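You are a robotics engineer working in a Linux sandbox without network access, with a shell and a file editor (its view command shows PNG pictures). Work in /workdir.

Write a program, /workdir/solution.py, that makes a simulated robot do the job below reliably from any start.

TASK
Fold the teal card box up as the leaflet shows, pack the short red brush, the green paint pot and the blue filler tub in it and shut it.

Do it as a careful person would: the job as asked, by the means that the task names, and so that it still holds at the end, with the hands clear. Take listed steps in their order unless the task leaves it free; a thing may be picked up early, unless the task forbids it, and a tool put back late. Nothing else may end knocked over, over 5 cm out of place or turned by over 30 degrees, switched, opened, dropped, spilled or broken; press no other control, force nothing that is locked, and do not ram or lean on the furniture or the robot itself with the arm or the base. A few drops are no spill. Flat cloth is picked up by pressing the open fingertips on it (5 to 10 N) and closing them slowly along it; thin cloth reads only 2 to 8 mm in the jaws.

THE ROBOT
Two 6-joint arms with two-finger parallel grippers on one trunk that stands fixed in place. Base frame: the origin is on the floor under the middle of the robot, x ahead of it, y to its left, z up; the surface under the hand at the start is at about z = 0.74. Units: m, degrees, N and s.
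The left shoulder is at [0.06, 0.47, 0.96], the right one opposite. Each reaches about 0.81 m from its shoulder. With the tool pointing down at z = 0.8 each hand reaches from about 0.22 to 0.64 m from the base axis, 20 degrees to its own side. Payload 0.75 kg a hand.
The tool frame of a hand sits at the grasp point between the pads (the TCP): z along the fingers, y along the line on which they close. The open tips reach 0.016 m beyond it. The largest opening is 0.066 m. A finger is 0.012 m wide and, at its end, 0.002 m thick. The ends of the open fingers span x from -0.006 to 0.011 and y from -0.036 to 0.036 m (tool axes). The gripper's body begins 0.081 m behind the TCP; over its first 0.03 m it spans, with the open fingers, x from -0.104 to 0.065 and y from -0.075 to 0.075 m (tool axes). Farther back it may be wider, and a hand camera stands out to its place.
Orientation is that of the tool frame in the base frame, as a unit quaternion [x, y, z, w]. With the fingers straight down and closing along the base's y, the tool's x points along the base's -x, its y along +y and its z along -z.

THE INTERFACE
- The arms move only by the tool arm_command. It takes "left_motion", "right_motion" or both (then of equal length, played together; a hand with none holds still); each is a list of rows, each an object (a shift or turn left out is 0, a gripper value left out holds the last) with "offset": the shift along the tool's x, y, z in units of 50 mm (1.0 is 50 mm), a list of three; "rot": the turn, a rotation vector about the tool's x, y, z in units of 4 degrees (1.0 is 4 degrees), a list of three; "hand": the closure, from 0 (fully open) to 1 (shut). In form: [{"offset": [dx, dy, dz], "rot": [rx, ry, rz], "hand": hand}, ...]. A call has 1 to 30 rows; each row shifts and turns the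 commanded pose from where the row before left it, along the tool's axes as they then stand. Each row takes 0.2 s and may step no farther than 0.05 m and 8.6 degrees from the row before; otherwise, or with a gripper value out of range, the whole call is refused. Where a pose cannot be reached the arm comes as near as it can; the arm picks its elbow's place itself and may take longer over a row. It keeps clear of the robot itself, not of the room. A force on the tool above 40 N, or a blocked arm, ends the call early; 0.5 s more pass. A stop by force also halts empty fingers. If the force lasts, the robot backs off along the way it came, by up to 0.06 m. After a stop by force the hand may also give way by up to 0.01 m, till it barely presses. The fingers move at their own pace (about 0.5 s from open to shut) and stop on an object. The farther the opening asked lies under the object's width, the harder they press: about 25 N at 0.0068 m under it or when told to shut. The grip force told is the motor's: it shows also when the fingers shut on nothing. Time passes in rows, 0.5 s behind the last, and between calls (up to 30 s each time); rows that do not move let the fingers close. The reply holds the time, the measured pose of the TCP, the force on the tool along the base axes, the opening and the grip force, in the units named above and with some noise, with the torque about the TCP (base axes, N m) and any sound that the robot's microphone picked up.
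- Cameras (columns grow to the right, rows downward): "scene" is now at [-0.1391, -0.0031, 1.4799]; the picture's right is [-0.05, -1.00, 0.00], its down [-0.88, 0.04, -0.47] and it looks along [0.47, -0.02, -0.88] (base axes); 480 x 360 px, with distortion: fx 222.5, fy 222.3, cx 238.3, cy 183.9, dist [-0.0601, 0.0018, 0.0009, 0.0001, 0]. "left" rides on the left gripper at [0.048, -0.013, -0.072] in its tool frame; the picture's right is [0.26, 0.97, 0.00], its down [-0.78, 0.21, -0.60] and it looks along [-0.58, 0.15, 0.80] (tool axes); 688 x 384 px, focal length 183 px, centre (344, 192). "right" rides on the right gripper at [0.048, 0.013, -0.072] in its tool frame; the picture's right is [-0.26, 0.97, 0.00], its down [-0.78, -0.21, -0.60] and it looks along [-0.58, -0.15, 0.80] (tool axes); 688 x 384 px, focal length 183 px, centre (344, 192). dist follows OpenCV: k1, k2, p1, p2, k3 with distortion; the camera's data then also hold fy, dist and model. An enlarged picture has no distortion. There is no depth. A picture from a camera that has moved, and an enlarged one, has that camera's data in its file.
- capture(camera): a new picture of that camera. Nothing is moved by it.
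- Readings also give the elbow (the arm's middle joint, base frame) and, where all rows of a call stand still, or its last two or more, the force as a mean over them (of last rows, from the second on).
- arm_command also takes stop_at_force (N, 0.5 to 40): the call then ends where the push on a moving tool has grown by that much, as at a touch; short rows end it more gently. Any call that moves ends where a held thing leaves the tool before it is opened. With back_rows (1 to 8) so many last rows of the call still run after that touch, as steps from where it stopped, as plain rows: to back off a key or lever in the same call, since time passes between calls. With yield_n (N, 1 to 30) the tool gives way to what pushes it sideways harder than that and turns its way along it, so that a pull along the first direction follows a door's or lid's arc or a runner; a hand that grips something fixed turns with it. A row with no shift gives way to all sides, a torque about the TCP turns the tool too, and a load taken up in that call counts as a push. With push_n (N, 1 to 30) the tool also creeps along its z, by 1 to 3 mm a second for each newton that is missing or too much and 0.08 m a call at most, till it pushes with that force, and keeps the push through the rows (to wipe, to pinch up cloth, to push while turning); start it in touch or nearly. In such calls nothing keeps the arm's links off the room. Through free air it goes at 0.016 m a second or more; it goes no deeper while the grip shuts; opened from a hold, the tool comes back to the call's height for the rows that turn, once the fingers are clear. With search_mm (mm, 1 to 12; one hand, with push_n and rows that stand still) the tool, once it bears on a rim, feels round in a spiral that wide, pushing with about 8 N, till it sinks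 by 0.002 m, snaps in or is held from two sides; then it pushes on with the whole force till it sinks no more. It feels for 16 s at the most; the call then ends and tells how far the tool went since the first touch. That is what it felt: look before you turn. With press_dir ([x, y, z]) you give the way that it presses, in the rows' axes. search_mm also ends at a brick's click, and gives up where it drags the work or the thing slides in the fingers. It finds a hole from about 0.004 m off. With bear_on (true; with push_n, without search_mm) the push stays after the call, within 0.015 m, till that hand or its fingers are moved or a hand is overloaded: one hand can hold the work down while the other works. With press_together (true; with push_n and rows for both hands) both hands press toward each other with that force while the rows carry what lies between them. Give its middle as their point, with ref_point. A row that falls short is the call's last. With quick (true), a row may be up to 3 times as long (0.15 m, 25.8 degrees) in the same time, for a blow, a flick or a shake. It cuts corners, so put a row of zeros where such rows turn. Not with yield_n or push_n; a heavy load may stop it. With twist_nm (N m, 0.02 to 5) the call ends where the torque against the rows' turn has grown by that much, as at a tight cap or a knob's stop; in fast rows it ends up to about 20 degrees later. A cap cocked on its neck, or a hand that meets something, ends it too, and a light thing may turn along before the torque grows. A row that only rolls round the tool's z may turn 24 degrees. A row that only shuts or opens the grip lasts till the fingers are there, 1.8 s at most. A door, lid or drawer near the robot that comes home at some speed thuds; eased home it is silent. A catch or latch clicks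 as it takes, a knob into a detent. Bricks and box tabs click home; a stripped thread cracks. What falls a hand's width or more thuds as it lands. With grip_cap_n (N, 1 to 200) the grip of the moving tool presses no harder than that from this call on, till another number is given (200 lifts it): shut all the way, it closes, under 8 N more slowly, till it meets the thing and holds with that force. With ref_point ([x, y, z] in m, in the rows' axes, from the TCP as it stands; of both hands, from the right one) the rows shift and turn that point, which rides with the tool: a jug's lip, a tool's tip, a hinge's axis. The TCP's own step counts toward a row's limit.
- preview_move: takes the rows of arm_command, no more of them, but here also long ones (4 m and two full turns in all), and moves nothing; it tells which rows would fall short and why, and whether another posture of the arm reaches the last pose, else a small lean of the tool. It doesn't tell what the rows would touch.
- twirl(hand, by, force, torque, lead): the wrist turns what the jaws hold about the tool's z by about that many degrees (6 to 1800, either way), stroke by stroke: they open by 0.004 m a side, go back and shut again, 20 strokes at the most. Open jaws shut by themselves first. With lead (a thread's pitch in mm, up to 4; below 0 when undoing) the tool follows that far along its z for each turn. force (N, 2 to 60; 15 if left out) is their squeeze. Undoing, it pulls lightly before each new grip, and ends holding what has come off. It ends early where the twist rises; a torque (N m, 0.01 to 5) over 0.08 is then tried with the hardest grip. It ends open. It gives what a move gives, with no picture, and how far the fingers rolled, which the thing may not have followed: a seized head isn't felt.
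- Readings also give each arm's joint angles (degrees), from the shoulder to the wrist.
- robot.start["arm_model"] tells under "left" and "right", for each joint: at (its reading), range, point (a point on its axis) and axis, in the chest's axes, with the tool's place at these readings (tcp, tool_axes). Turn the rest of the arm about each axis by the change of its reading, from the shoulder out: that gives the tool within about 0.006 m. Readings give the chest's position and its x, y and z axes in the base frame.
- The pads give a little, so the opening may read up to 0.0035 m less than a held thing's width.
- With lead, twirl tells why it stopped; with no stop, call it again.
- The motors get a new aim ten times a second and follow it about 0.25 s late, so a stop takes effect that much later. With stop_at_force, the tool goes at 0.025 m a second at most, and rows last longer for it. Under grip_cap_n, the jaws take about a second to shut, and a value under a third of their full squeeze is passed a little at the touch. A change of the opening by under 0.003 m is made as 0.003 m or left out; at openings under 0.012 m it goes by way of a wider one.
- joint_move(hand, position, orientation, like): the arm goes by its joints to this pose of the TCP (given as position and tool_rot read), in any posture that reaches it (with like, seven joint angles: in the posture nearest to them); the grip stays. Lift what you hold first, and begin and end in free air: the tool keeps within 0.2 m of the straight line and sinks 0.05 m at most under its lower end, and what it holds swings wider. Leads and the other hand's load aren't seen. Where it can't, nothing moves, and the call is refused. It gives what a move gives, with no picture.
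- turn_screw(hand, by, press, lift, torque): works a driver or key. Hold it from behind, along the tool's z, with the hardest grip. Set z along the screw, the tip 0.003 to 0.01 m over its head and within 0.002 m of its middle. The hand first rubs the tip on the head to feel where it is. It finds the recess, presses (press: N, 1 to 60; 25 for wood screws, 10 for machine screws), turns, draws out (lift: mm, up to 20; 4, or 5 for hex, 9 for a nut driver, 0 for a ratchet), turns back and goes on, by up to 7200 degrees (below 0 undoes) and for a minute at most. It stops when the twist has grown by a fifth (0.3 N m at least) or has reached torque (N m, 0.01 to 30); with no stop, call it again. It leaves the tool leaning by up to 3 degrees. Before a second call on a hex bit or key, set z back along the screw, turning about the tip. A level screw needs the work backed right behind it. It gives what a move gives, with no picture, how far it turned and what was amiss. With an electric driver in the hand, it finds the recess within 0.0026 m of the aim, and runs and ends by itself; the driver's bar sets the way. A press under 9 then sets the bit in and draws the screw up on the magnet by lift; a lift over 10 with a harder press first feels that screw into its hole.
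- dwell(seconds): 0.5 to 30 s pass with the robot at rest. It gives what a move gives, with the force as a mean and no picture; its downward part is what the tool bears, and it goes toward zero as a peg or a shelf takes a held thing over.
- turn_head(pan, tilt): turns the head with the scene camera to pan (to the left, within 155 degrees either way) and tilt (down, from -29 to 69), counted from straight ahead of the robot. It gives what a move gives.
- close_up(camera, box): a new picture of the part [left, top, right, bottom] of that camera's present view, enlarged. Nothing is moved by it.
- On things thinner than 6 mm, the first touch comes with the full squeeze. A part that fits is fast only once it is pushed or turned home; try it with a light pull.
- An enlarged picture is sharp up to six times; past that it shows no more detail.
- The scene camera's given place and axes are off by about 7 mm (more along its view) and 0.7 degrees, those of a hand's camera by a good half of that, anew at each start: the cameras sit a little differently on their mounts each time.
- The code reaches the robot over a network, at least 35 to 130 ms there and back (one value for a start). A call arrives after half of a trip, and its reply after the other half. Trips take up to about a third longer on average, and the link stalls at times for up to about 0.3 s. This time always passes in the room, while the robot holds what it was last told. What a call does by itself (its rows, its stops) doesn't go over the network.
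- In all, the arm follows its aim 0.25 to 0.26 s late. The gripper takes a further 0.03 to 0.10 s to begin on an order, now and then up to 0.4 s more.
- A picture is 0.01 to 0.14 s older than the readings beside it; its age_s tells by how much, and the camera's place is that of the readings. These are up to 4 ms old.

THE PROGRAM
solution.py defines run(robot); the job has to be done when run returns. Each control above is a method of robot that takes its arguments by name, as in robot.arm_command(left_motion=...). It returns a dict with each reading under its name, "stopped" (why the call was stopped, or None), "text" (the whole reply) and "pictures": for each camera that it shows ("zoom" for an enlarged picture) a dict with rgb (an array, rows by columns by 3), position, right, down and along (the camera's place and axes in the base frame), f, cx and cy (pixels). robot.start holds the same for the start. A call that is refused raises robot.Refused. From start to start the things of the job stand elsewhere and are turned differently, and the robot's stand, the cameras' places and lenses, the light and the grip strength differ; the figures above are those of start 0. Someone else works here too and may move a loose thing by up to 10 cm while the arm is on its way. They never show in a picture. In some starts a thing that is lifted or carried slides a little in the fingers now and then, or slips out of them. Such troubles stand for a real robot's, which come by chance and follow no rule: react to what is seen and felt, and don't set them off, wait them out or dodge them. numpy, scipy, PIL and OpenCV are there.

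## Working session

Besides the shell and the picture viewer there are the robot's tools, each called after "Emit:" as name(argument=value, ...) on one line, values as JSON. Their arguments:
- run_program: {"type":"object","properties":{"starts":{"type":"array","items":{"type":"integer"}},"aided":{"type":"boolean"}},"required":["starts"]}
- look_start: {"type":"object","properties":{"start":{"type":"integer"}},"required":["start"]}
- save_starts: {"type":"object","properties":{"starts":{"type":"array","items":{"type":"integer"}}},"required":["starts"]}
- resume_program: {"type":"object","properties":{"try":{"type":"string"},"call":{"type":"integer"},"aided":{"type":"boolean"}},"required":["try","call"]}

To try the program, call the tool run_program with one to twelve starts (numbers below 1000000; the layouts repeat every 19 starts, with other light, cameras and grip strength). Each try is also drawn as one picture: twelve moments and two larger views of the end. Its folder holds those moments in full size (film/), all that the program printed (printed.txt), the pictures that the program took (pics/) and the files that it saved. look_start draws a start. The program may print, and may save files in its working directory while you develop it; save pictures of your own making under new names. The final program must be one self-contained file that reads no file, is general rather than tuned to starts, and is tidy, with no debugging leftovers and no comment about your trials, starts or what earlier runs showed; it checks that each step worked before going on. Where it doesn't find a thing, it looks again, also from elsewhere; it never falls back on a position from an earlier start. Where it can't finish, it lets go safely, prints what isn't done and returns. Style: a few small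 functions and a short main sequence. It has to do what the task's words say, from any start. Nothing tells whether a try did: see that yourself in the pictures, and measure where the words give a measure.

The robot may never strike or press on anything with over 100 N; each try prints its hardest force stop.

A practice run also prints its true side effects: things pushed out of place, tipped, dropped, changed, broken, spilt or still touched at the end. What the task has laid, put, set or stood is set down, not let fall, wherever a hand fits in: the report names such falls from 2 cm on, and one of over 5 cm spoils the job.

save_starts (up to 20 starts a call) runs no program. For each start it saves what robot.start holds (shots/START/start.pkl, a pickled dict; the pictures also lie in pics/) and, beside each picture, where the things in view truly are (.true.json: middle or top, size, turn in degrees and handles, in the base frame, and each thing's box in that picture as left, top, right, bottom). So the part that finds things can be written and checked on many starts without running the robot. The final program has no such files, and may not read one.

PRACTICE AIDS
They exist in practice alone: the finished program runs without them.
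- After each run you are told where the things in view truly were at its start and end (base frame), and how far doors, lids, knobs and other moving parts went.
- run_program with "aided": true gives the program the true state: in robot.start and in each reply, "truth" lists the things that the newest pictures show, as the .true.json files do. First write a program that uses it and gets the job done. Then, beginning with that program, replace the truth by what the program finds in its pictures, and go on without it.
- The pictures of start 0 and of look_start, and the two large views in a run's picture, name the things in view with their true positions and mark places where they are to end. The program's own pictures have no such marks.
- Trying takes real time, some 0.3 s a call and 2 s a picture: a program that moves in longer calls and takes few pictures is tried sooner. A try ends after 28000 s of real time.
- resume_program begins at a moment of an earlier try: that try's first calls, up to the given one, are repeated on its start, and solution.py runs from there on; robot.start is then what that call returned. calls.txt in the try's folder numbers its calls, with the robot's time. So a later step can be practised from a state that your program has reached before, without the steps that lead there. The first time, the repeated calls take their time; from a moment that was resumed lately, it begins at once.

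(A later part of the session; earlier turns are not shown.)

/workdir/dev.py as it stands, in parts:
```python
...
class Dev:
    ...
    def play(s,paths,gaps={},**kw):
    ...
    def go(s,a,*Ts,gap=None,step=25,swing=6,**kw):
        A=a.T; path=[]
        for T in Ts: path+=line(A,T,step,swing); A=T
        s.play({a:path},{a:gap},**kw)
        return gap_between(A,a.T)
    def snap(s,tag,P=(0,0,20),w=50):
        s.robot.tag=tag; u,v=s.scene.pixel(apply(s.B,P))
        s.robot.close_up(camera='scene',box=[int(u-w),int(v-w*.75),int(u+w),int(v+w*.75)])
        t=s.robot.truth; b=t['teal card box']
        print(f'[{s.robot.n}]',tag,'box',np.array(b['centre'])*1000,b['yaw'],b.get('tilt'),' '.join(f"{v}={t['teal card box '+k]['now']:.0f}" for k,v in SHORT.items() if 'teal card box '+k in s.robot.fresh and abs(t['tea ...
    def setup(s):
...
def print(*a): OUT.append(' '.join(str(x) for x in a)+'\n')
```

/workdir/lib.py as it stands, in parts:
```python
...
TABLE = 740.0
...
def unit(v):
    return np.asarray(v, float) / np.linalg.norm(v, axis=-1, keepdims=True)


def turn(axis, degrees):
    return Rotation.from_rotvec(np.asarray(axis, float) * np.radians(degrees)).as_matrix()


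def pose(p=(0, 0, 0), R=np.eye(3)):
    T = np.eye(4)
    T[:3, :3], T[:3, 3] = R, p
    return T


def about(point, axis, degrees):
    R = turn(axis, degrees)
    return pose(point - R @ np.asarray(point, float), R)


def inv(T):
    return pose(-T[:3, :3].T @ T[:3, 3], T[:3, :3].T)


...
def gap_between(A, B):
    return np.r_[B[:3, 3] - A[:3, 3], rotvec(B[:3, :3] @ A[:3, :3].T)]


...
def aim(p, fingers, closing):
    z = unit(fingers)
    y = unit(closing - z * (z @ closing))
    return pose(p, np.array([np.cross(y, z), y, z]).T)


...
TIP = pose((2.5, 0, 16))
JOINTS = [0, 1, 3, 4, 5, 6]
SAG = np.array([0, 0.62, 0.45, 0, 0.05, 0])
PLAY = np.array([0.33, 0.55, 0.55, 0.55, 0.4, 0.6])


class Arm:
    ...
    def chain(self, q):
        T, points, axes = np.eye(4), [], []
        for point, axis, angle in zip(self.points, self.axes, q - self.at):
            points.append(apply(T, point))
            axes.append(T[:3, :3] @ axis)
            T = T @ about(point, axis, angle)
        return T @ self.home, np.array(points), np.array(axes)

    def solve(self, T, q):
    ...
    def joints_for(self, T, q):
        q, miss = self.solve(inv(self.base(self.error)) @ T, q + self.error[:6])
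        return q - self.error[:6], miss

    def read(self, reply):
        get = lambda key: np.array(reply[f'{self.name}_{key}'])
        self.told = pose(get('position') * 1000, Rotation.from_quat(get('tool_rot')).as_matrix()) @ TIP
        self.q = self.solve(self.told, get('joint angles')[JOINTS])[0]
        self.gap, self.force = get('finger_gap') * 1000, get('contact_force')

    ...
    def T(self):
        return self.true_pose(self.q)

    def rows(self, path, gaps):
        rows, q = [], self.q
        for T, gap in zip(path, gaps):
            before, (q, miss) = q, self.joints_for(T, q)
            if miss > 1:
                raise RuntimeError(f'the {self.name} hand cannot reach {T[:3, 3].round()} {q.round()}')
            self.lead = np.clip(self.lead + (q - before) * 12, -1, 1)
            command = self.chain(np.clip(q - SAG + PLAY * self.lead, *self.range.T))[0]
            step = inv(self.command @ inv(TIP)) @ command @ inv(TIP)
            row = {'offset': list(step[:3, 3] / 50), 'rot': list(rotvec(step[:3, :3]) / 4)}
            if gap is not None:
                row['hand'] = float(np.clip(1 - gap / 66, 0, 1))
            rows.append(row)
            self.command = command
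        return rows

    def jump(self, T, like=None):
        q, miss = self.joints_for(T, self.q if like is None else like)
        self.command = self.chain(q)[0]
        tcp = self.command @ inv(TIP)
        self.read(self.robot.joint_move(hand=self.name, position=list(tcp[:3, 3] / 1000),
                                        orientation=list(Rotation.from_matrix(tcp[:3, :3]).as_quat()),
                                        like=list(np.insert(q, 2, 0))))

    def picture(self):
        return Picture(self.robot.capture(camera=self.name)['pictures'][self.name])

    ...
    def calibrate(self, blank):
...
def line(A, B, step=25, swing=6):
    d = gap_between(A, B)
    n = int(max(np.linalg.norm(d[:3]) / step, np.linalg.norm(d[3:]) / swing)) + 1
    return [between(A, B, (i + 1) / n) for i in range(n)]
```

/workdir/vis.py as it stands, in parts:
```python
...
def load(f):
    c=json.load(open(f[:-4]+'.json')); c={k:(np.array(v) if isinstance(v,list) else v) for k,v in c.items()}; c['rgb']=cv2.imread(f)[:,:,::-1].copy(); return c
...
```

View /workdir/pics/m.png

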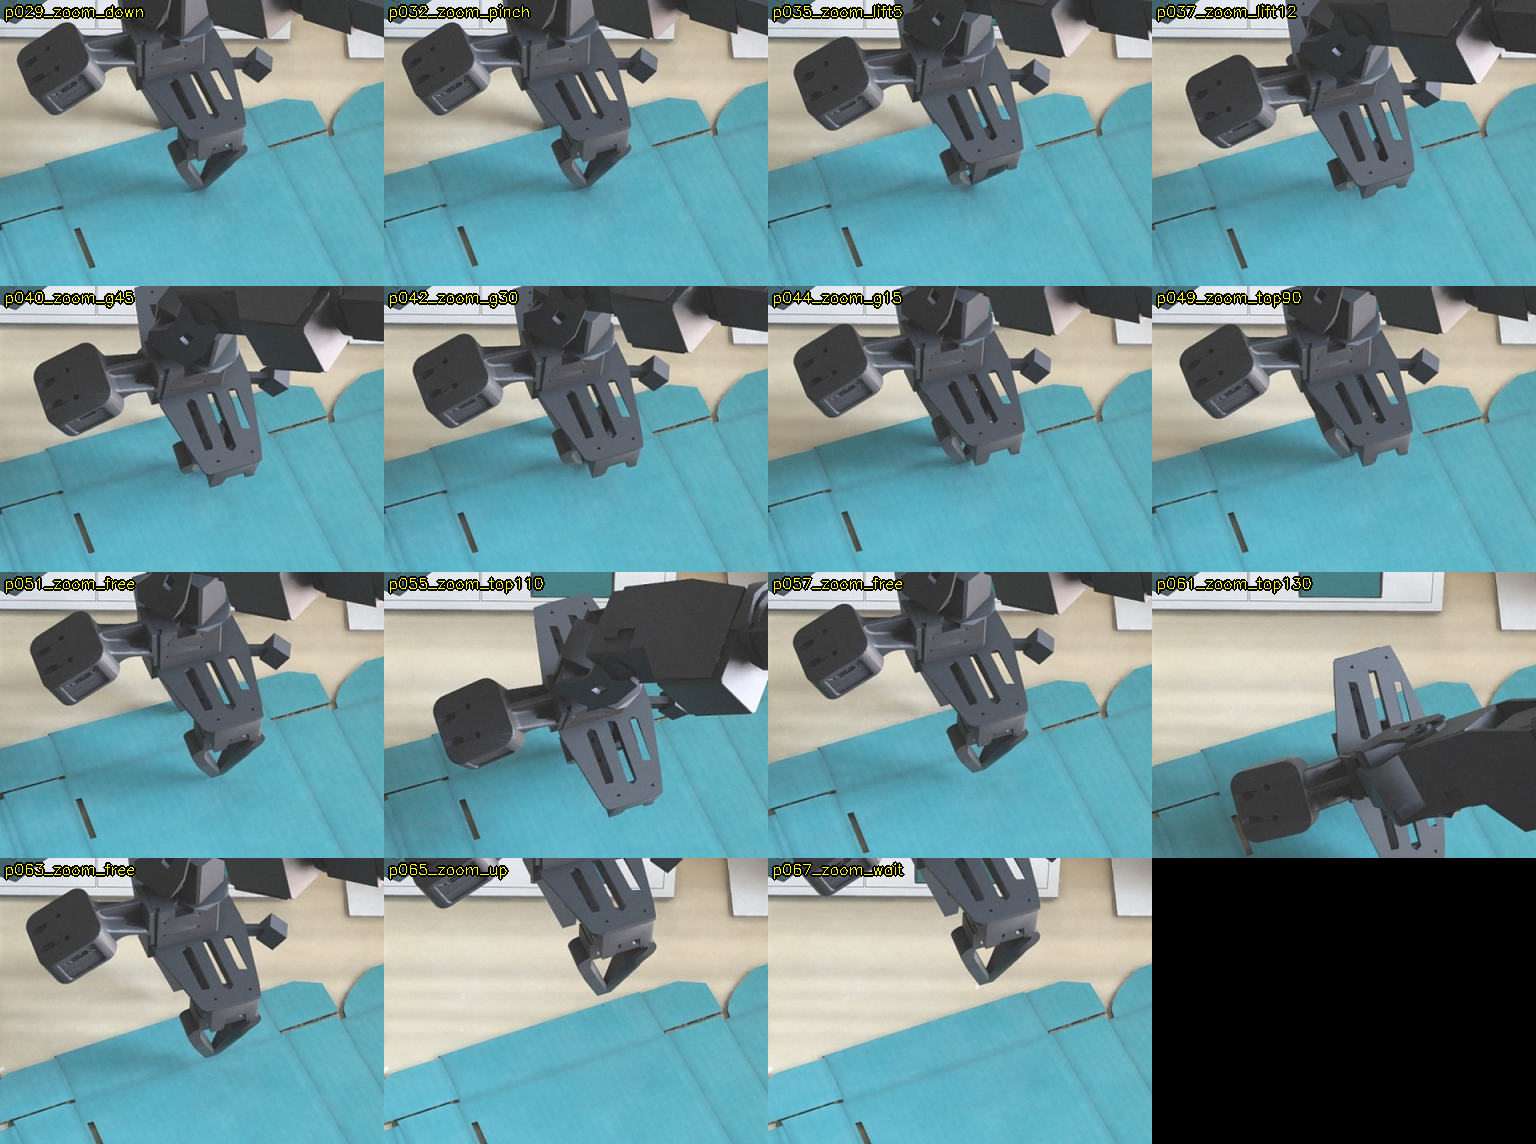

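```bash
cd /workdir; cat > an5.py <<'E'
import pickle,sys,glob,numpy as np
from lib import *
np.set_printoptions(precision=2,suppress=True,linewidth=200)
run=sorted(glob.glob('runs/*'))[-1]
tr=pickle.load(open(run+'/track.pkl','rb')); st,log=pickle.load(open(run+'/log.pkl','rb'))
class Rb: start=st
A={h:Arm(Rb,h) for h in('left','right')}
rs=[l[3] for l in log if l[1]=='arm_command']
for (h,q,qc,lead,e),r in zip(tr,rs):
    F,p,a=A[h].chain(q); tcp=(F@inv(TIP))[:3,3]
    J=np.vstack([np.cross(a,tcp-p).T/1000,a.T]); tau=J.T@np.r_[r[h+'_contact_force'],r[h+'_moment']]
    print(h[0],q.round(0),lead.round(1),q-qc,tau)
E
python3 an5.py
```

```text
r [55. 36. 85. -0. 59. 35.] [ 1.  1. -1. -1.  1.  1.] [-0.4   0.54  0.91  0.17 -0.08 -0.28] [-0.32  0.41  2.69 -0.11  1.75  0.02]
r [ 45.  34.  85.  24.  53. -36.] [-1.  1. -1.  1.  1. -1.] [ 0.38  0.39  1.   -0.49 -0.18  0.64] [ 1.11  0.07  2.52 -0.01  1.8   0.07]
r [ 47.  19. 118.  44.  18.  40.] [ 1. -1.  1. -1. -1.  1.] [-0.25  1.64 -0.04  0.04  0.25 -0.29] [-0.6   1.51 -1.38  0.   -0.84 -0.06]
r [48. 43. 69. 19. 81. 23.] [ 1.  1. -1. -1.  1. -1.] [-0.32  0.47  1.02  0.06 -0.23  0.19] [ 0.46  1.02  3.42 -0.23  2.36  0.15]
r [ 35.  -5. 124.   1.  58.  36.] [-1. -1.  1. -1. -1.  1.] [ 0.4   1.47 -0.18  0.42  0.07 -0.15] [ 0.13 -0.05 -2.16  0.09 -1.37 -0.05]
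l [63. 50. 58. -0. 73. 83.] [ 1.  1. -1. -1.  1.  1.] [-0.24  0.39  1.23  0.03 -0.09 -0.43] [ 0.34  1.8   4.44  0.01  3.19 -0.14]
l [ 58.  36.  84.   3.  41. 120.] [-1. -1.  1. -1. -1.  1.] [ 0.39  2.04  0.06  0.05  0.14 -0.3 ] [ 0.41  0.29 -3.23  0.1  -2.15 -0.07]
l [ 71.  30.  97. -40.  32.  65.] [ 1. -1.  1. -1. -1. -1.] [-0.48  1.8  -0.24  1.11  0.52 -0.34] [ 0.02  0.98 -2.49 -0.16 -1.43  0.15]
l [56. 47. 62. 21. 67. 63.] [-1.  1. -1.  1.  1.  1.] [ 0.28  0.59  0.9  -0.31  0.13 -0.19] [ 0.87  0.05  2.35 -0.17  2.14 -0.11]
l [ 37.  -5. 125.  -4.  60.  33.] [-1. -1.  1. -1.  1. -1.] [ 0.62  0.99 -0.12 -0.07  0.1   0.77] [ 0.24 -0.32 -2.75  0.21 -1.72  0.12]
r [ 50.  57.  46.   2.  78. -60.] [ 1.   1.  -1.  -0.9  1.  -1. ] [-0.32  0.06  1.99  0.16 -0.73  0.34] [-0.34  1.66  4.11 -0.1   3.42  0.08]
r [ 50.  61.  47.   3.  73. -60.] [ 0.4  1.   0.2  1.  -1.  -0.1] [-0.03  0.87  0.12 -0.33  0.86  0.08] [ 0.14  0.7   2.99 -0.02  2.77 -0.05]
r [ 50.  61.  47.   3.  72. -60.] [-0.8  1.   1.  -1.  -1.  -0.5] [ 0.43 -0.42  0.3   0.52  0.49  0.38] [ 0.82 -8.58 -4.54  0.52 -0.34  0.16]
r [ 50.  61.  48.   3.  71. -60.] [-0.9 -1.   1.  -0.5 -1.   0.4] [ 0.35  0.98 -0.39  0.16  0.53 -0.26] [ 0.88 -5.29 -5.32  0.39 -2.56 -0.12]
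r [ 51.  54.  61.  -1.  58. -57.] [ 1. -1.  1. -1. -1.  1.] [-0.4   0.93 -0.31  0.48  0.18 -0.66] [-0.01 -4.3  -4.88  0.07 -2.18 -0.08]
r [ 53.  49.  71.  -7.  48. -52.] [ 1. -1.  1. -1. -1.  1.] [-0.49  1.01 -0.49  0.38  0.3  -0.67] [-0.21 -2.74 -3.37 -0.17 -1.55 -0.07]
r [ 53.  49.  71.  -7.  48. -51.] [ 1.  -1.   1.   0.5 -1.   1. ] [-0.4   1.25 -0.73 -0.53  0.56 -0.15] [-1.13 -2.12 -2.   -0.49 -0.76 -0.04]
r [ 52.  52.  65.  -2.  56. -56.] [-1.  1. -1.  1.  1. -1.] [ 0.33  0.04  0.9  -0.39 -0.59  0.45] [-0.13 -1.38  1.54 -0.01  1.72  0.06]
r [ 51.  56.  57.   2.  65. -59.] [-1.  1. -1.  1.  1. -1.] [ 0.26  0.24  0.92 -0.14 -0.38  0.27] [-0.05 -0.    2.65 -0.16  2.34  0.02]
r [ 51.  55.  58.   1.  66. -58.] [ 1. -1.  1. -1.  1.  1.] [-0.19  2.54 -0.36  0.08  0.15 -0.35] [-0.05 -0.97 -4.35  0.04 -3.53 -0.05]
r [ 51.  55.  59.   2.  66. -59.] [-0.7 -1.   1.   1.  -1.  -1. ] [ 0.33  2.34  0.11 -0.34  0.02  0.54] [-0.18 -0.38 -3.78 -0.04 -3.16  0.07]
r [ 51.  55.  58.   1.  67. -59.] [-1.  -1.  -1.  -1.   1.  -0.3] [0.31 2.28 0.35 0.36 0.24 0.17] [-0.31  2.39  1.63 -0.02  0.35  0.05]
r [ 51.  55.  58.   2.  66. -59.] [-0.7 -1.   1.   1.  -1.  -0.1] [ 0.21  2.35 -0.2  -0.21  0.22 -0.02] [ 0.11 -0.5  -3.79 -0.05 -3.13 -0.08]
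r [ 51.  55.  59.   1.  66. -58.] [-0.4 -1.   1.  -1.   1.   0.9] [ 0.1   2.22  0.03  0.2   0.08 -0.06] [ 0.33 -0.59 -3.84  0.24 -3.11  0.05]
r [ 51.  55.  58.   2.  66. -59.] [ 0.1 -1.  -0.6  1.  -1.  -1. ] [-0.05  2.26  0.07 -0.32  0.56  0.48] [-0.36  1.58  0.41 -0.16 -0.33  0.05]
r [ 51.  55.  58.   1.  66. -59.] [ 0.4 -1.   1.  -1.  -1.   0.5] [-0.12  2.23 -0.43  0.39  0.42 -0.45] [-0.3   0.16 -2.74 -0.03 -2.59 -0.02]
r [ 56.  44.  83. -17.  37. -40.] [ 1. -1.  1. -1. -1.  1.] [-0.03  2.42 -0.54  0.29  0.69 -0.21] [ 0.77  0.45 -2.7  -0.06 -1.86 -0.05]
r [ 51.  54.  58.   2.  66. -59.] [-1.  1. -1.  1.  1. -1.] [ 0.42  0.64  0.83 -0.33 -0.13  0.44] [-0.02  1.31  3.86 -0.09  2.86  0.06]
r [ 51.  55.  59.   1.  66. -58.] [-1.  -1.   1.  -1.  -1.   0.9] [ 0.37  1.95 -0.09  0.02  0.22 -0.03] [ 0.35 -0.91 -3.32  0.11 -2.51 -0.06]
r [ 51.  55.  59.   2.  67. -59.] [-1.  -1.   0.9  1.   1.  -1. ] [ 0.35  1.97 -0.07 -0.15  0.42  0.14] [-0.26  1.25  0.26 -0.15 -0.37  0.05]
r [ 61.  41. 100. -72.  25.  17.] [ 1.   0.1  1.  -1.   1.   1. ] [-0.18  1.38 -0.05  0.76 -0.   -0.3 ] [ 0.16  0.63 -1.2  -0.25 -0.6  -0.07]
r [ 51.  54.  59.   2.  66. -59.] [-1.  1. -1.  1.  1. -1.] [ 0.32  0.53  0.99 -0.2  -0.17  0.54] [ 0.14  1.14  3.65 -0.01  2.74  0.09]
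r [ 51.  49.  54.   1.  76. -59.] [-0.9 -1.  -1.  -1.   1.  -0.3] [ 0.23  2.48  0.76  0.26 -0.02 -0.01] [-0.08  2.23  0.99 -0.04 -0.22 -0.04]
```

```bash
cd /workdir; cat > exp/e5.py <<'E'
def experiment(d):
    rng=np.random.default_rng(3)
    for a,y in ((d.L,420),(d.R,-420)): a.jump(aim([300,y,950],-Z,Y))
    print(d.robot.preview_move(left_motion=[{'offset':[0,0,1]}])['text'])
    print(d.robot.preview_move(left_motion=[{'offset':[0,6,1]},{'offset':[0,-24,1]}])['text'])
    for i in range(16):
        T={}
        for a,sg in ((d.L,1),(d.R,-1)):
            while True:
                t=aim([rng.uniform(260,420),sg*rng.uniform(100,400) if (i%2)==(sg>0) else sg*rng.uniform(-80,100),rng.uniform(830,860)],[rng.uniform(-.1,.5),-sg*rng.uniform(-.2,.7),-1],turn(Z,rng.uniform(-50,50))@Y)
                if (i%2)==(sg>0) and abs(t[1,3])<300: continue
                q,m=a.joints_for(t,a.q)
                if m<.1 and q[2]>35 and q[1]<62 and abs(q[3])<60 and q[4]>20: break
            T[a]=t
        d.play({a:line(a.T,t)+[t]*2 for a,t in T.items()})
        for k in range(4):
            for a in T: T[a]=pose(unit(rng.normal(size=3))*12)@T[a]
            d.play({a:line(a.T,t,4)+[t]*(2 if k<3 else 0) for a,t in T.items()})
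        d.robot.tag='x'
        r=d.robot.dwell(seconds=1.5)
        for a in T:
            a.read(r); d.track.append((a.name,a.q,a.solve(a.command,a.q)[0],a.lead.copy(),gap_between(T[a],a.T)))
E
./mk e5
```

```text
(no output)
```

Emit:
run_program(starts=[1,9,15])

```text
start 1: the program ran to its end; ended at 214 s after 100 calls; force stops 0; side effects: none; picture: runs/008_start1/film.png
truly, at the start (base frame, m): teal card box middle [0.436, -0.287, 0.741], turned 176.0 degrees; short red brush middle [0.428, 0.09, 0.748], turned -137.0 degrees; teal card box inside top [0.436, -0.289, 0.743], turned 176.0 degrees; green paint pot middle [0.549, -0.044, 0.757], turned 83.0 degrees; blue filler tub middle [0.458, -0.015, 0.754], turned -176.0 degrees; teal card box back wall middle [0.428, -0.396, 0.741], turned to -0.0 degrees (shut 90.0, open 0.0); teal card box right side middle [0.327, -0.28, 0.741], turned to 0.0 degrees (shut 90.0, open 0.0); teal card box right back ear middle [0.32, -0.388, 0.741], turned to 0.0 degrees (shut 90.0, open 0.0); teal card box left side middle [0.545, -0.294, 0.741], turned to 0.0 degrees (shut 90.0, open 0.0); teal card box left back ear middle [0.537, -0.403, 0.741], turned to 0.0 degrees (shut 90.0, open 0.0); teal card box front wall middle [0.443, -0.178, 0.741], turned to -0.0 degrees (shut 90.0, open 0.0); teal card box lid middle [0.421, -0.5, 0.741], turned to 0.0 degrees (shut 90.0, open 0.0); teal card box right front ear middle [0.335, -0.168, 0.741], turned to -0.0 degrees (shut 90.0, open 0.0); teal card box wall top middle [0.445, -0.152, 0.741], turned to -0.0 degrees (shut 90.0, open 0.0); teal card box inner wall middle [0.447, -0.127, 0.741], turned to 0.0 degrees (shut 90.0, open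 0.0); teal card box right lid wing middle [0.322, -0.496, 0.741], turned to 0.0 degrees (shut 90.0, open 0.0)
truly, at the end (base frame, m): teal card box middle [0.436, -0.287, 0.741], turned 176.0 degrees; short red brush middle [0.428, 0.09, 0.748], turned -137.0 degrees; teal card box inside top [0.436, -0.289, 0.743], turned 176.0 degrees; green paint pot middle [0.549, -0.044, 0.757], turned 83.0 degrees; blue filler tub middle [0.458, -0.015, 0.754], turned -176.0 degrees; teal card box inner wall middle [0.447, -0.127, 0.741], turned to 0.0 degrees (shut 90.0, open 0.0); teal card box wall top middle [0.445, -0.152, 0.741], turned to -0.0 degrees (shut 90.0, open 0.0); teal card box front wall middle [0.443, -0.178, 0.741], turned to -0.0 degrees (shut 90.0, open 0.0); teal card box right front ear middle [0.335, -0.168, 0.741], turned to -0.0 degrees (shut 90.0, open 0.0); teal card box left front ear middle [0.552, -0.183, 0.741], turned to -0.0 degrees (shut 90.0, open 0.0); leaflet middle [0.7, -0.075, 0.873], turned -93.0 degrees; teal card box right side middle [0.327, -0.28, 0.741], turned to 0.0 degrees (shut 90.0, open 0.0); teal card box left side middle [0.545, -0.294, 0.741], turned to 0.0 degrees (shut 90.0, open 0.0); teal card box back wall middle [0.428, -0.396, 0.741], turned to -0.0 degrees (shut 90.0, open 0.0); teal card box right back ear middle [0.32, -0.388, 0.741], turned to 0.0 degrees (shut 90.0, open 0.0); teal card box left back ear middle [0.537, -0.403, 0.741], turned to 0.0 degrees (shut 90.0, open 0.0)
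truly, parts that move: teal card box back wall turns from 90 (shut) to 0 (open) degrees: -0 at the start, -0 to -0 on the way, -0 at the end; teal card box right side turns from 90 (shut) to 0 (open) degrees: 0 at the start, 0 to 0 on the way, 0 at the end; teal card box right back ear turns from 90 (shut) to 0 (open) degrees: 0 at the start, 0 to 0 on the way, 0 at the end; teal card box left side turns from 90 (shut) to 0 (open) degrees: 0 at the start, 0 to 0 on the way, 0 at the end; teal card box left back ear turns from 90 (shut) to 0 (open) degrees: 0 at the start, 0 to 0 on the way, 0 at the end; teal card box front wall turns from 90 (shut) to 0 (open) degrees: -0 at the start, -0 to -0 on the way, -0 at the end; teal card box lid turns from 90 (shut) to 0 (open) degrees: 0 at the start, 0 to 0 on the way, 0 at the end; teal card box right front ear turns from 90 (shut) to 0 (open) degrees: -0 at the start, -0 to -0 on the way, -0 at the end

start 9: the program ran to its end; ended at 218 s after 100 calls; force stops 0; side effects: none; picture: runs/008_start9/film.png
truly, at the start (base frame, m): teal card box middle [0.323, -0.25, 0.741], turned 159.0 degrees; short red brush middle [0.339, 0.183, 0.748], turned -23.0 degrees; teal card box inside top [0.323, -0.251, 0.743], turned 159.0 degrees; green paint pot middle [0.348, 0.07, 0.757], turned -71.0 degrees; blue filler tub middle [0.343, -0.007, 0.754], turned -70.0 degrees; teal card box left side middle [0.425, -0.289, 0.741], turned to 0.0 degrees (shut 90.0, open 0.0); teal card box left front ear middle [0.465, -0.184, 0.741], turned to -0.0 degrees (shut 90.0, open 0.0); teal card box front wall middle [0.362, -0.147, 0.741], turned to -0.0 degrees (shut 90.0, open 0.0); teal card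 box wall top middle [0.372, -0.123, 0.741], turned to -0.0 degrees (shut 90.0, open 0.0); teal card box left back ear middle [0.386, -0.39, 0.741], turned to 0.0 degrees (shut 90.0, open 0.0); teal card box inner wall middle [0.381, -0.1, 0.741], turned to 0.0 degrees (shut 90.0, open 0.0); teal card box back wall middle [0.284, -0.352, 0.741], turned to -0.0 degrees (shut 90.0, open 0.0); leaflet middle [0.592, -0.037, 0.873], turned -91.0 degrees; teal card box right front ear middle [0.261, -0.106, 0.741], turned to -0.0 degrees (shut 90.0, open 0.0); teal card box right side middle [0.221, -0.21, 0.741], turned to 0.0 degrees (shut 90.0, open 0.0); teal card box left lid wing middle [0.339, -0.487, 0.741], turned to 0.0 degrees (shut 90.0, open 0.0)
truly, at the end (base frame, m): teal card box middle [0.323, -0.25, 0.741], turned 159.0 degrees; short red brush middle [0.339, 0.183, 0.748], turned -23.0 degrees; teal card box inside top [0.323, -0.251, 0.743], turned 159.0 degrees; green paint pot middle [0.348, 0.07, 0.757], turned -71.0 degrees; blue filler tub middle [0.343, -0.007, 0.754], turned -70.0 degrees; teal card box inner wall middle [0.381, -0.1, 0.741], turned to 0.0 degrees (shut 90.0, open 0.0); teal card box wall top middle [0.372, -0.123, 0.741], turned to -0.0 degrees (shut 90.0, open 0.0); leaflet middle [0.592, -0.037, 0.873], turned -91.0 degrees; teal card box front wall middle [0.362, -0.147, 0.741], turned to -0.0 degrees (shut 90.0, open 0.0); teal card box right front ear middle [0.261, -0.106, 0.741], turned to -0.0 degrees (shut 90.0, open 0.0); teal card box left front ear middle [0.465, -0.184, 0.741], turned to -0.0 degrees (shut 90.0, open 0.0); teal card box right side middle [0.221, -0.21, 0.741], turned to 0.0 degrees (shut 90.0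, open 0.0); teal card box left side middle [0.425, -0.289, 0.741], turned to 0.0 degrees (shut 90.0, open 0.0); teal card box back wall middle [0.284, -0.352, 0.741], turned to -0.0 degrees (shut 90.0, open 0.0); teal card box right back ear middle [0.183, -0.312, 0.741], turned to 0.0 degrees (shut 90.0, open 0.0); teal card box left back ear middle [0.386, -0.39, 0.741], turned to 0.0 degrees (shut 90.0, open 0.0)
truly, parts that move: teal card box left side turns from 90 (shut) to 0 (open) degrees: 0 at the start, 0 to 0 on the way, 0 at the end; teal card box left front ear turns from 90 (shut) to 0 (open) degrees: -0 at the start, -0 to -0 on the way, -0 at the end; teal card box front wall turns from 90 (shut) to 0 (open) degrees: -0 at the start, -0 to -0 on the way, -0 at the end; teal card box wall top turns from 90 (shut) to 0 (open) degrees: -0 at the start, -0 to -0 on the way, -0 at the end; teal card box left back ear turns from 90 (shut) to 0 (open) degrees: 0 at the start, 0 to 0 on the way, 0 at the end; teal card box inner wall turns from 90 (shut) to 0 (open) degrees: 0 at the start, 0 to 0 on the way, 0 at the end; teal card box back wall turns from 90 (shut) to 0 (open) degrees: -0 at the start, -0 to -0 on the way, -0 at the end; teal card box right front ear turns from 90 (shut) to 0 (open) degrees: -0 at the start, -0 to -0 on the way, -0 at the end

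start 15: the program ran to its end; ended at 214 s after 100 calls; force stops 0; side effects: none; picture: runs/008_start15/film.png
truly, at the start (base frame, m): teal card box middle [0.304, -0.222, 0.741], turned -180.0 degrees; short red brush middle [0.445, 0.223, 0.748], turned -140.0 degrees; teal card box inside top [0.304, -0.224, 0.743], turned -180.0 degrees; green paint pot middle [0.389, 0.054, 0.757], turned -138.0 degrees; blue filler tub middle [0.291, 0.141, 0.754], turned -22.0 degrees; teal card box left back ear middle [0.413, -0.33, 0.741], turned to 0.0 degrees (shut 90.0, open 0.0); teal card box left side middle [0.413, -0.221, 0.741], turned to 0.0 degrees (shut 90.0, open 0.0); teal card box back wall middle [0.304, -0.331, 0.741], turned to -0.0 degrees (shut 90.0, open 0.0); teal card box inner wall middle [0.302, -0.062, 0.741], turned to 0.0 degrees (shut 90.0, open 0.0); teal card box left lid wing middle [0.405, -0.438, 0.741], turned to 0.0 degrees (shut 90.0, open 0.0); teal card box wall top middle [0.302, -0.087, 0.741], turned to -0.0 degrees (shut 90.0, open 0.0); teal card box left front ear middle [0.412, -0.109, 0.741], turned to -0.0 degrees (shut 90.0, open 0.0); teal card box lid middle [0.305, -0.435, 0.741], turned to 0.0 degrees (shut 90.0, open 0.0); teal card box front wall middle [0.303, -0.113, 0.741], turned to -0.0 degrees (shut 90.0, open 0.0); leaflet middle [0.626, -0.48, 0.873], turned 90.0 degrees; leaflet middle [0.658, 0.019, 0.873], turned -93.0 degrees
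truly, at the end (base frame, m): teal card box middle [0.304, -0.222, 0.741], turned -180.0 degrees; short red brush middle [0.445, 0.223, 0.748], turned -140.0 degrees; teal card box inside top [0.304, -0.224, 0.743], turned -180.0 degrees; green paint pot middle [0.389, 0.054, 0.757], turned -138.0 degrees; blue filler tub middle [0.291, 0.141, 0.754], turned -22.0 degrees; teal card box left front ear middle [0.412, -0.109, 0.741], turned to -0.0 degrees (shut 90.0, open 0.0); teal card box inner wall middle [0.302, -0.062, 0.741], turned to 0.0 degrees (shut 90.0, open 0.0); teal card box wall top middle [0.302, -0.087, 0.741], turned to -0.0 degrees (shut 90.0, open 0.0); teal card box front wall middle [0.303, -0.113, 0.741], turned to -0.0 degrees (shut 90.0, open 0.0); teal card box left side middle [0.413, -0.221, 0.741], turned to 0.0 degrees (shut 90.0, open 0.0); leaflet middle [0.658, 0.019, 0.873], turned -93.0 degrees; teal card box right front ear middle [0.194, -0.111, 0.741], turned to -0.0 degrees (shut 90.0, open 0.0); teal card box right side middle [0.194, -0.223, 0.741], turned to 0.0 degrees (shut 90.0, open 0.0); teal card box left back ear middle [0.413, -0.33, 0.741], turned to 0.0 degrees (shut 90.0, open 0.0); teal card box back wall middle [0.304, -0.331, 0.741], turned to -0.0 degrees (shut 90.0, open 0.0); teal card box right back ear middle [0.196, -0.332, 0.741], turned to 0.0 degrees (shut 90.0, open 0.0)
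truly, parts that move: teal card box left back ear turns from 90 (shut) to 0 (open) degrees: 0 at the start, 0 to 0 on the way, 0 at the end; teal card box left side turns from 90 (shut) to 0 (open) degrees: 0 at the start, 0 to 0 on the way, 0 at the end; teal card box back wall turns from 90 (shut) to 0 (open) degrees: -0 at the start, -0 to -0 on the way, -0 at the end; teal card box inner wall turns from 90 (shut) to 0 (open) degrees: 0 at the start, 0 to 0 on the way, 0 at the end; teal card box left lid wing turns from 90 (shut) to 0 (open) degrees: 0 at the start, 0 to 0 on the way, 0 at the end; teal card box wall top turns from 90 (shut) to 0 (open) degrees: -0 at the start, -0 to -0 on the way, -0 at the end; teal card box left front ear turns from 90 (shut) to 0 (open) degrees: -0 at the start, -0 to -0 on the way, -0 at the end; teal card box lid turns from 90 (shut) to 0 (open) degrees: 0 at the start, 0 to 0 on the way, 0 at the end
```

```bash
cd /workdir; ./o | head -30
```

```text
TEXT 3 every row is in reach
every row is in reach
TEXT 4 left hand would fall short: row 2 (row 2: the arm is stretched; short by 0.408 m and 0.0 degrees; no clear posture reaches the last pose from here)
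left hand would fall short: row 2 (row 2: the arm is stretched; short by 0.408 m and 0.0 degrees; no clear posture reaches the last pose from here)
```

```bash
cd /workdir; cat > an6.py <<'E'
import pickle,sys,glob,numpy as np
from lib import *
np.set_printoptions(precision=2,suppress=True,linewidth=200)
ALL=[]
for run in sorted(glob.glob('runs/008*')):
  tr=pickle.load(open(run+'/track.pkl','rb')); st,log=pickle.load(open(run+'/log.pkl','rb'))
  class Rb: start=st
  for h in('left','right'):
    A=Arm(Rb,h); t=[x for x in tr if x[0]==h]; D=[]
    for i,(_,q,qc,lead,e) in enumerate(t):
        F,p,a=A.chain(q); com=[(p[1]+p[2])/2,(p[2]+p[4])/2,F[:3,3]-130*F[:3,2]]; m=[.8,.8,1.0]; first=[1,2,5]
        g=np.array([sum(mm*np.cross(c-p[j],[0,0,-9.8e-3])@a[j] for c,mm,f in zip(com,m,first) if f>=j) for j in range(6)])
        D.append(np.r_[i%6,q-qc,lead,g,e,q-t[i-1][1]])
    D=np.array(D); ALL.append(D); s=D[(D[:,0]>0)&(D[:,0]<4)]
    out=[]
    for j in range(6):
        k=abs(s[:,7+j])>.99; x=s[k]; M=np.c_[np.ones(len(x)),-x[:,7+j]] if j not in(1,2,4) else np.c_[x[:,13+j],-x[:,7+j]]
        c=np.linalg.lstsq(M,x[:,1+j],rcond=None)[0]; out.append(f'{c} {np.std(M@c-x[:,1+j]):.2f}')
    print(run[-7:],h[0],*out)
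D=np.vstack(ALL)
for ph in range(6): print(ph,'cart err',D[D[:,0]==ph,19:25].mean(0),D[D[:,0]==ph,19:25].std(0), 'dq',abs(D[D[:,0]==ph,25:]).mean(0))
s=D[(D[:,0]>0)&(D[:,0]<4)]
for j in range(6):
    x=s[abs(s[:,7+j])>.99]; M=np.c_[np.ones(len(x)),x[:,13+j],-x[:,7+j],-x[:,7+j]*abs(x[:,13+j]),-x[:,7+j]*abs(x[:,25+j])]
    c=np.linalg.lstsq(M,x[:,1+j],rcond=None)[0]; print(j,c,np.std(M@c-x[:,1+j]).round(2),'g',x[:,13+j].min().round(2),x[:,13+j].max().round(2))
E
python3 an6.py
```

```text
_start1 l [0.03 0.31] 0.11 [0.14 0.62] 0.19 [0.13 0.43] 0.22 [-0.02  0.16] 0.23 [0.13 0.13] 0.19 [0.06 0.31] 0.27
_start1 r [-0.1   0.27] 0.12 [0.16 0.54] 0.22 [0.1  0.46] 0.16 [-0.12  0.09] 0.27 [0.8  0.09] 0.23 [-0.06  0.17] 0.33
start15 l [-0.11  0.35] 0.13 [0.13 0.58] 0.21 [0.18 0.44] 0.18 [0.09 0.19] 0.23 [0.13 0.09] 0.22 [-0.12  0.36] 0.29
start15 r [-0.02  0.26] 0.12 [0.14 0.54] 0.22 [0.11 0.45] 0.22 [-0.07  0.13] 0.29 [0.6  0.03] 0.22 [-0.02  0.34] 0.32
_start9 l [-0.02  0.32] 0.16 [0.15 0.64] 0.23 [0.12 0.47] 0.25 [0.05 0.11] 0.27 [0.66 0.13] 0.23 [-0.09  0.29] 0.35
_start9 r [0.08 0.37] 0.18 [0.16 0.55] 0.25 [0.09 0.38] 0.22 [-0.12  0.12] 0.30 [1.29 0.1 ] 0.24 [0.17 0.24] 0.39
0 cart err [-0.92 -0.14 -2.12 -0.08  0.08  0.04] [1.56 1.69 2.71 0.61 0.33 0.38] dq [46.63 37.02 57.05 28.94 17.13 80.11]
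1 cart err [-0.39  0.04 -3.05 -0.03  0.26  0.1 ] [1.43 1.65 3.81 0.54 0.4  0.37] dq [1.11 1.35 1.76 1.28 1.71 1.81]
2 cart err [ 0.06 -0.34 -2.72 -0.14  0.09 -0.06] [1.48 1.54 3.3  0.52 0.33 0.32] dq [0.98 1.41 1.75 1.42 1.77 1.81]
3 cart err [-0.2   0.05 -2.76 -0.05  0.15 -0.01] [1.53 1.74 3.53 0.54 0.42 0.35] dq [1.06 1.35 1.77 1.28 1.67 2.  ]
4 cart err [-0.46  0.21 -3.5   0.01  0.24 -0.04] [1.62 1.87 3.97 0.65 0.43 0.32] dq [1.02 1.45 1.76 1.36 1.59 2.07]
5 cart err [-0.4   0.22 -3.35  0.02  0.24 -0.05] [1.57 1.87 3.81 0.63 0.4  0.32] dq [0.04 0.05 0.09 0.09 0.07 0.1 ]
0 [-0.02  0.    0.34  0.   -0.03] 0.16 g 0.0 0.0
1 [0.07 0.14 0.19 0.06 0.  ] 0.18 g 1.81 10.26
2 [ 0.2   0.06  0.62 -0.06  0.02] 0.24 g 2.44 4.23
3 [ 0.01  0.63  0.22 -0.07 -0.06] 0.25 g -0.33 0.21
4 [ 0.06  0.44  0.17  0.03 -0.04] 0.24 g -0.31 0.48
5 [-0.04 -6.92  0.44 -3.96 -0.07] 0.34 g -0.01 0.01
```

```bash
cd /workdir; python3 -c "
import cv2,glob,numpy as np
fs=sorted(glob.glob('runs/007*/p0[3]*_right*.jpg'));print(fs)
cv2.imwrite('pics/m.png',np.vstack([cv2.resize(cv2.imread(f)[90:230,200:520],None,fx=3,fy=3,interpolation=cv2.INTER_CUBIC) for f in fs]))"
```

```text
['runs/007_start0/p030_right_down.jpg', 'runs/007_start0/p033_right_pinch.jpg', 'runs/007_start0/p038_right_lift12.jpg']
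```

View /workdir/pics/m.png

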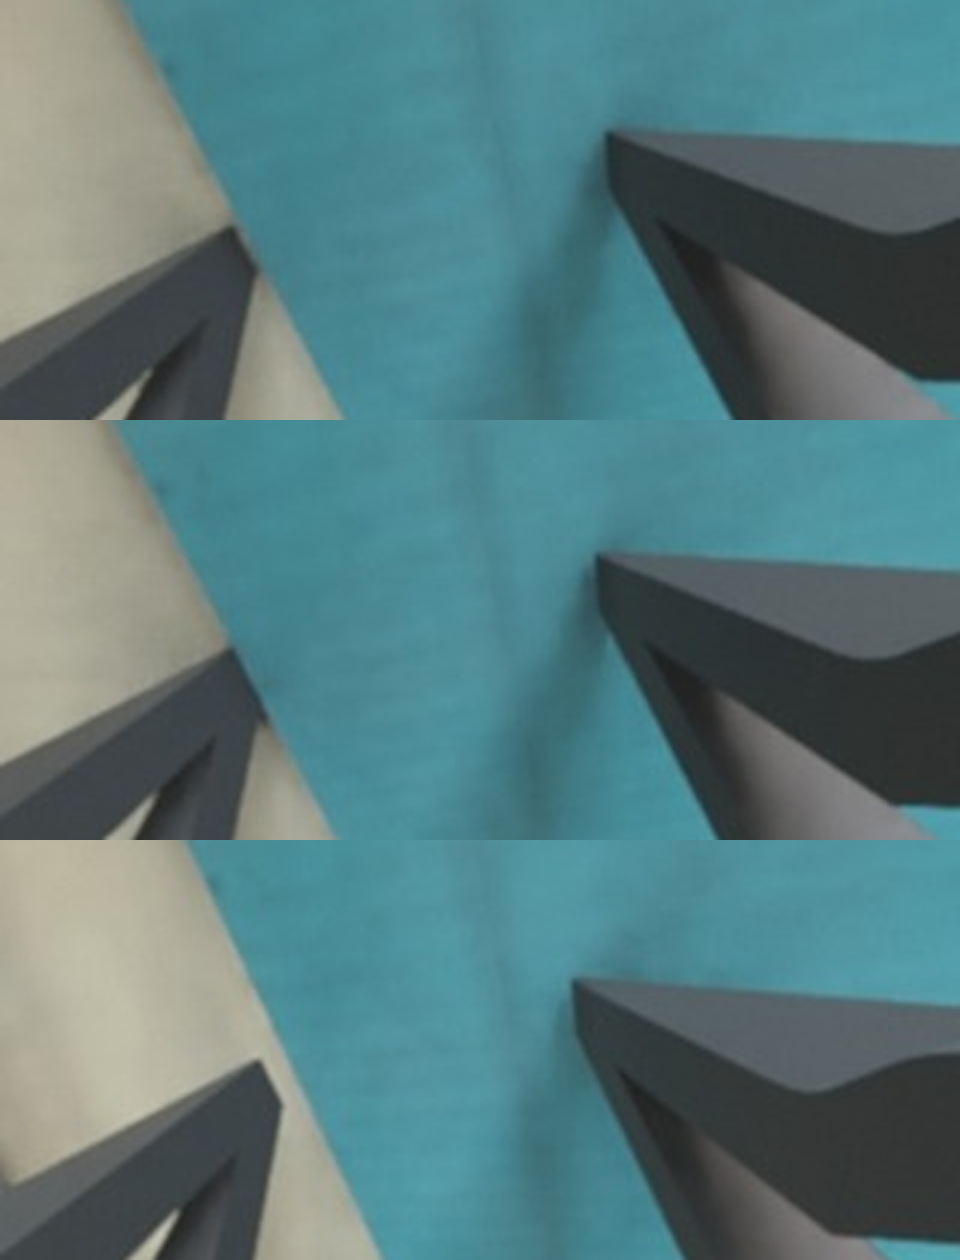

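```bash
cd /workdir; python3 - <<'E'
s=open('lib.py').read()
s=s.replace("""SAG = np.array([0, 0.62, 0.45, 0, 0.05, 0])
PLAY = np.array([0.33, 0.55, 0.55, 0.55, 0.4, 0.6])
""","")
s=s.replace("""    def rows(self, path, gaps):""","""    def slack(self, q):
        F, p, axes = self.chain(q)
        hand = F[:3, 3] - 130 * F[:3, 2]
        lever = lambda j, point: np.cross(point - p[j], -Z) @ axes[j] / 100
        shoulder = 0.8 * lever(1, (p[1] + p[2]) / 2) + 0.8 * lever(1, (p[2] + p[4]) / 2) + lever(1, hand)
        sag = np.array([0, 0.07 + 0.137 * shoulder, 0.4, 0.6 * lever(3, hand), 0.06 + 0.43 * lever(4, hand), 0])
        return sag, np.array([0.33, 0.2 + 0.06 * abs(shoulder), 0.48, 0.25, 0.2, 0.35])

    def rows(self, path, gaps):""")
s=s.replace("""            command = self.chain(np.clip(q - SAG + PLAY * self.lead, *self.range.T))[0]""","""            sag, play = self.slack(q)
            command = self.chain(np.clip(q - sag + play * self.lead, *self.range.T))[0]""")
open('lib.py','w').write(s)
E
cat > exp/e6.py <<'E'
def experiment(d):
    d.setup(); L,R,B=d.L,d.R,d.B
    T=aim([330,-370,TABLE],-Z,Y)
    d.go(R,pose([0,0,80])@T,gap=0); d.go(R,pose([0,0,15])@T)
    def rep(tag,e): q=R.solve(R.command,R.q)[0]; print(tag,e,'z',round(R.T[2,3]-TABLE,1),R.force,'dq',((R.q-q)*10).round(0))
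    for o in ([0,0,8],[0,0,4],[0,0,2],[0,0,0],[0,0,-2],[0,0,-4],[0,0,-8],[0,0,-12],[0,0,-16],[0,0,-20],[4,0,-20],[8,0,-20],[-4,0,-20],[0,4,-20],[0,8,-20],[0,-4,-20],[0,0,-20],[0,0,-10],[0,0,-4],[0,0,0],[0,0,4]):
        t=pose(o)@T; d.play({R:[t]*3}); rep(o,gap_between(t,R.T))
    d.go(R,pose([0,0,80])@T)
    V=-20
    def tool(u,z,tilt,gap):
        c=np.array([np.cos(np.radians(tilt)),0,np.sin(np.radians(tilt))])
        return B@aim(np.array([u,V,z])+c*gap/2,[c[2],0,-c[0]],-c)
    P=(100,V,20)
    print(d.go(R,tool(70,60,-2.5,66),gap=66)); R.calibrate(B)
    print(d.go(R,tool(70,15,-2.5,66),step=10))
    print(d.go(R,tool(70,-8,-2.5,66),step=3),R.force); d.snap('down',P,35); R.picture()
    print(d.go(R,tool(70,-8,-2.5,61),gap=59),R.force,R.gap); d.snap('pinch',P,35); R.picture()
    print(d.go(R,tool(70,-8,5,60),swing=2),R.force,R.gap); d.snap('lift5',P,35); R.picture()
    d.robot.dwell(seconds=5); d.snap('wait',P,35)
    print(d.go(R,tool(70,-8,12,59),gap=56,swing=2),R.force,R.gap); d.snap('lift12',P,35); R.picture()
    print(d.go(R,tool(70,-8,20,57),gap=53,swing=2),R.force,R.gap); d.snap('lift20',P,35); R.picture()
    print(d.go(R,tool(70,-8,28,54),gap=50,swing=2),R.force,R.gap); d.snap('lift28',P,35); R.picture()
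    print(d.go(R,tool(73,-4,25,42),gap=42,swing=2),R.force,R.gap); d.snap('g42',P,35); R.picture()
    print(d.go(R,tool(78,3,10,28),gap=28,swing=2),R.force,R.gap); d.snap('g28',P,35)
    print(d.go(R,tool(80,8,0,15),gap=15,swing=2),R.force,R.gap); d.snap('g15',P,35)
    def grip(a,r=20): return B@about([86.5,0,1.4],-Y,a-90)@aim([86.5,V,r],-Z,-X)
    for top in (90,110,130):
        print(d.go(R,grip(90),gap=15))
        print(d.go(R,grip(90),gap=0),R.force,R.gap)
        print(d.go(R,grip(top),gap=0,swing=4),R.force,R.gap); d.snap(f'top{top}',P,35)
        print(d.go(R,grip(90),gap=66,swing=4),R.force,R.gap); d.snap(f'free',P,35)
    d.go(R,pose([0,0,80])@grip(90)); d.snap('up',P,35)
    d.robot.dwell(seconds=30); d.snap('wait',P,35)
E
./mk e6
```

```text
(no output)
```

Emit:
run_program(starts=[0], aided=true)

```text
start 0: the program ran to its end; ended at 112 s after 97 calls; force stops 2, the hardest at 44 N; side effects: none; picture: runs/009_start0/film.png
truly, at the start (base frame, m): teal card box middle [0.324, -0.05, 0.741], turned -160.0 degrees; short red brush middle [0.38, 0.311, 0.748], turned -38.0 degrees; teal card box inside top [0.325, -0.051, 0.743], turned -160.0 degrees; green paint pot middle [0.413, 0.16, 0.757], turned 0.0 degrees; blue filler tub middle [0.491, 0.271, 0.754], turned 42.0 degrees; teal card box left front ear middle [0.388, 0.093, 0.742], turned to -0.0 degrees (shut 90.0, open 0.0); teal card box inner wall middle [0.269, 0.101, 0.742], turned to -0.0 degrees (shut 90.0, open 0.0); teal card box wall top middle [0.278, 0.077, 0.742], turned to -0.0 degrees (shut 90.0, open 0.0); teal card box right side middle [0.222, -0.087, 0.741], turned to 0.0 degrees (shut 90.0, open 0.0); leaflet middle [0.644, 0.089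, 0.873], turned -90.0 degrees; teal card box front wall middle [0.287, 0.053, 0.742], turned to 0.0 degrees (shut 90.0, open 0.0); teal card box back wall middle [0.362, -0.152, 0.741], turned to 0.0 degrees (shut 90.0, open 0.0); teal card box right front ear middle [0.183, 0.018, 0.742], turned to 0.0 degrees (shut 90.0, open 0.0); teal card box right back ear middle [0.259, -0.189, 0.741], turned to 0.0 degrees (shut 90.0, open 0.0); teal card box left side middle [0.427, -0.012, 0.741], turned to 0.0 degrees (shut 90.0, open 0.0); teal card box left back ear middle [0.464, -0.114, 0.742], turned to 0.0 degrees (shut 90.0, open 0.0)
truly, at the end (base frame, m): teal card box middle [0.324, -0.051, 0.742], turned -160.0 degrees; short red brush middle [0.38, 0.311, 0.748], turned -38.0 degrees; teal card box inside top [0.324, -0.052, 0.743], turned -160.0 degrees; green paint pot middle [0.413, 0.16, 0.757], turned 0.0 degrees; blue filler tub middle [0.491, 0.271, 0.754], turned 42.0 degrees; teal card box left side middle [0.426, -0.013, 0.742], turned to -0.0 degrees (shut 90.0, open 0.0); teal card box left back ear middle [0.463, -0.115, 0.742], turned to 0.1 degrees (shut 90.0, open 0.0); teal card box back wall middle [0.361, -0.153, 0.742], turned to -0.0 degrees (shut 90.0, open 0.0); teal card box left front ear middle [0.388, 0.092, 0.742], turned to 0.0 degrees (shut 90.0, open 0.0); teal card box front wall middle [0.286, 0.052, 0.742], turned to 0.0 degrees (shut 90.0, open 0.0); teal card box wall top middle [0.277, 0.076, 0.742], turned to -0.0 degrees (shut 90.0, open 0.0); teal card box right side middle [0.221, -0.088, 0.742], turned to -0.0 degrees (shut 90.0, open 0.0); teal card box inner wall middle [0.269, 0.1, 0.742], turned to -0.0 degrees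 (shut 90.0, open 0.0); teal card box left lid wing middle [0.491, -0.22, 0.742], turned to 0.0 degrees (shut 90.0, open 0.0); teal card box right back ear middle [0.259, -0.19, 0.742], turned to 0.0 degrees (shut 90.0, open 0.0); teal card box lid middle [0.397, -0.251, 0.742], turned to 0.0 degrees (shut 90.0, open 0.0)
truly, parts that move: teal card box left front ear turns from 90 (shut) to 0 (open) degrees: -0 at the start, -0 to -0 on the way, 0 at the end; teal card box inner wall turns from 90 (shut) to 0 (open) degrees: -0 at the start, -0 to -0 on the way, -0 at the end; teal card box wall top turns from 90 (shut) to 0 (open) degrees: -0 at the start, -0 to -0 on the way, -0 at the end; teal card box right side turns from 90 (shut) to 0 (open) degrees: 0 at the start, 0 to 0 on the way, -0 at the end; teal card box front wall turns from 90 (shut) to 0 (open) degrees: 0 at the start, 0 to 0 on the way, 0 at the end; teal card box back wall turns from 90 (shut) to 0 (open) degrees: 0 at the start, 0 to 0 on the way, -0 at the end; teal card box right front ear turns from 90 (shut) to 0 (open) degrees: 0 at the start, 0 to 0 on the way, 0 at the end; teal card box right back ear turns from 90 (shut) to 0 (open) degrees: 0 at the start, 0 to 0 on the way, 0 at the end
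```

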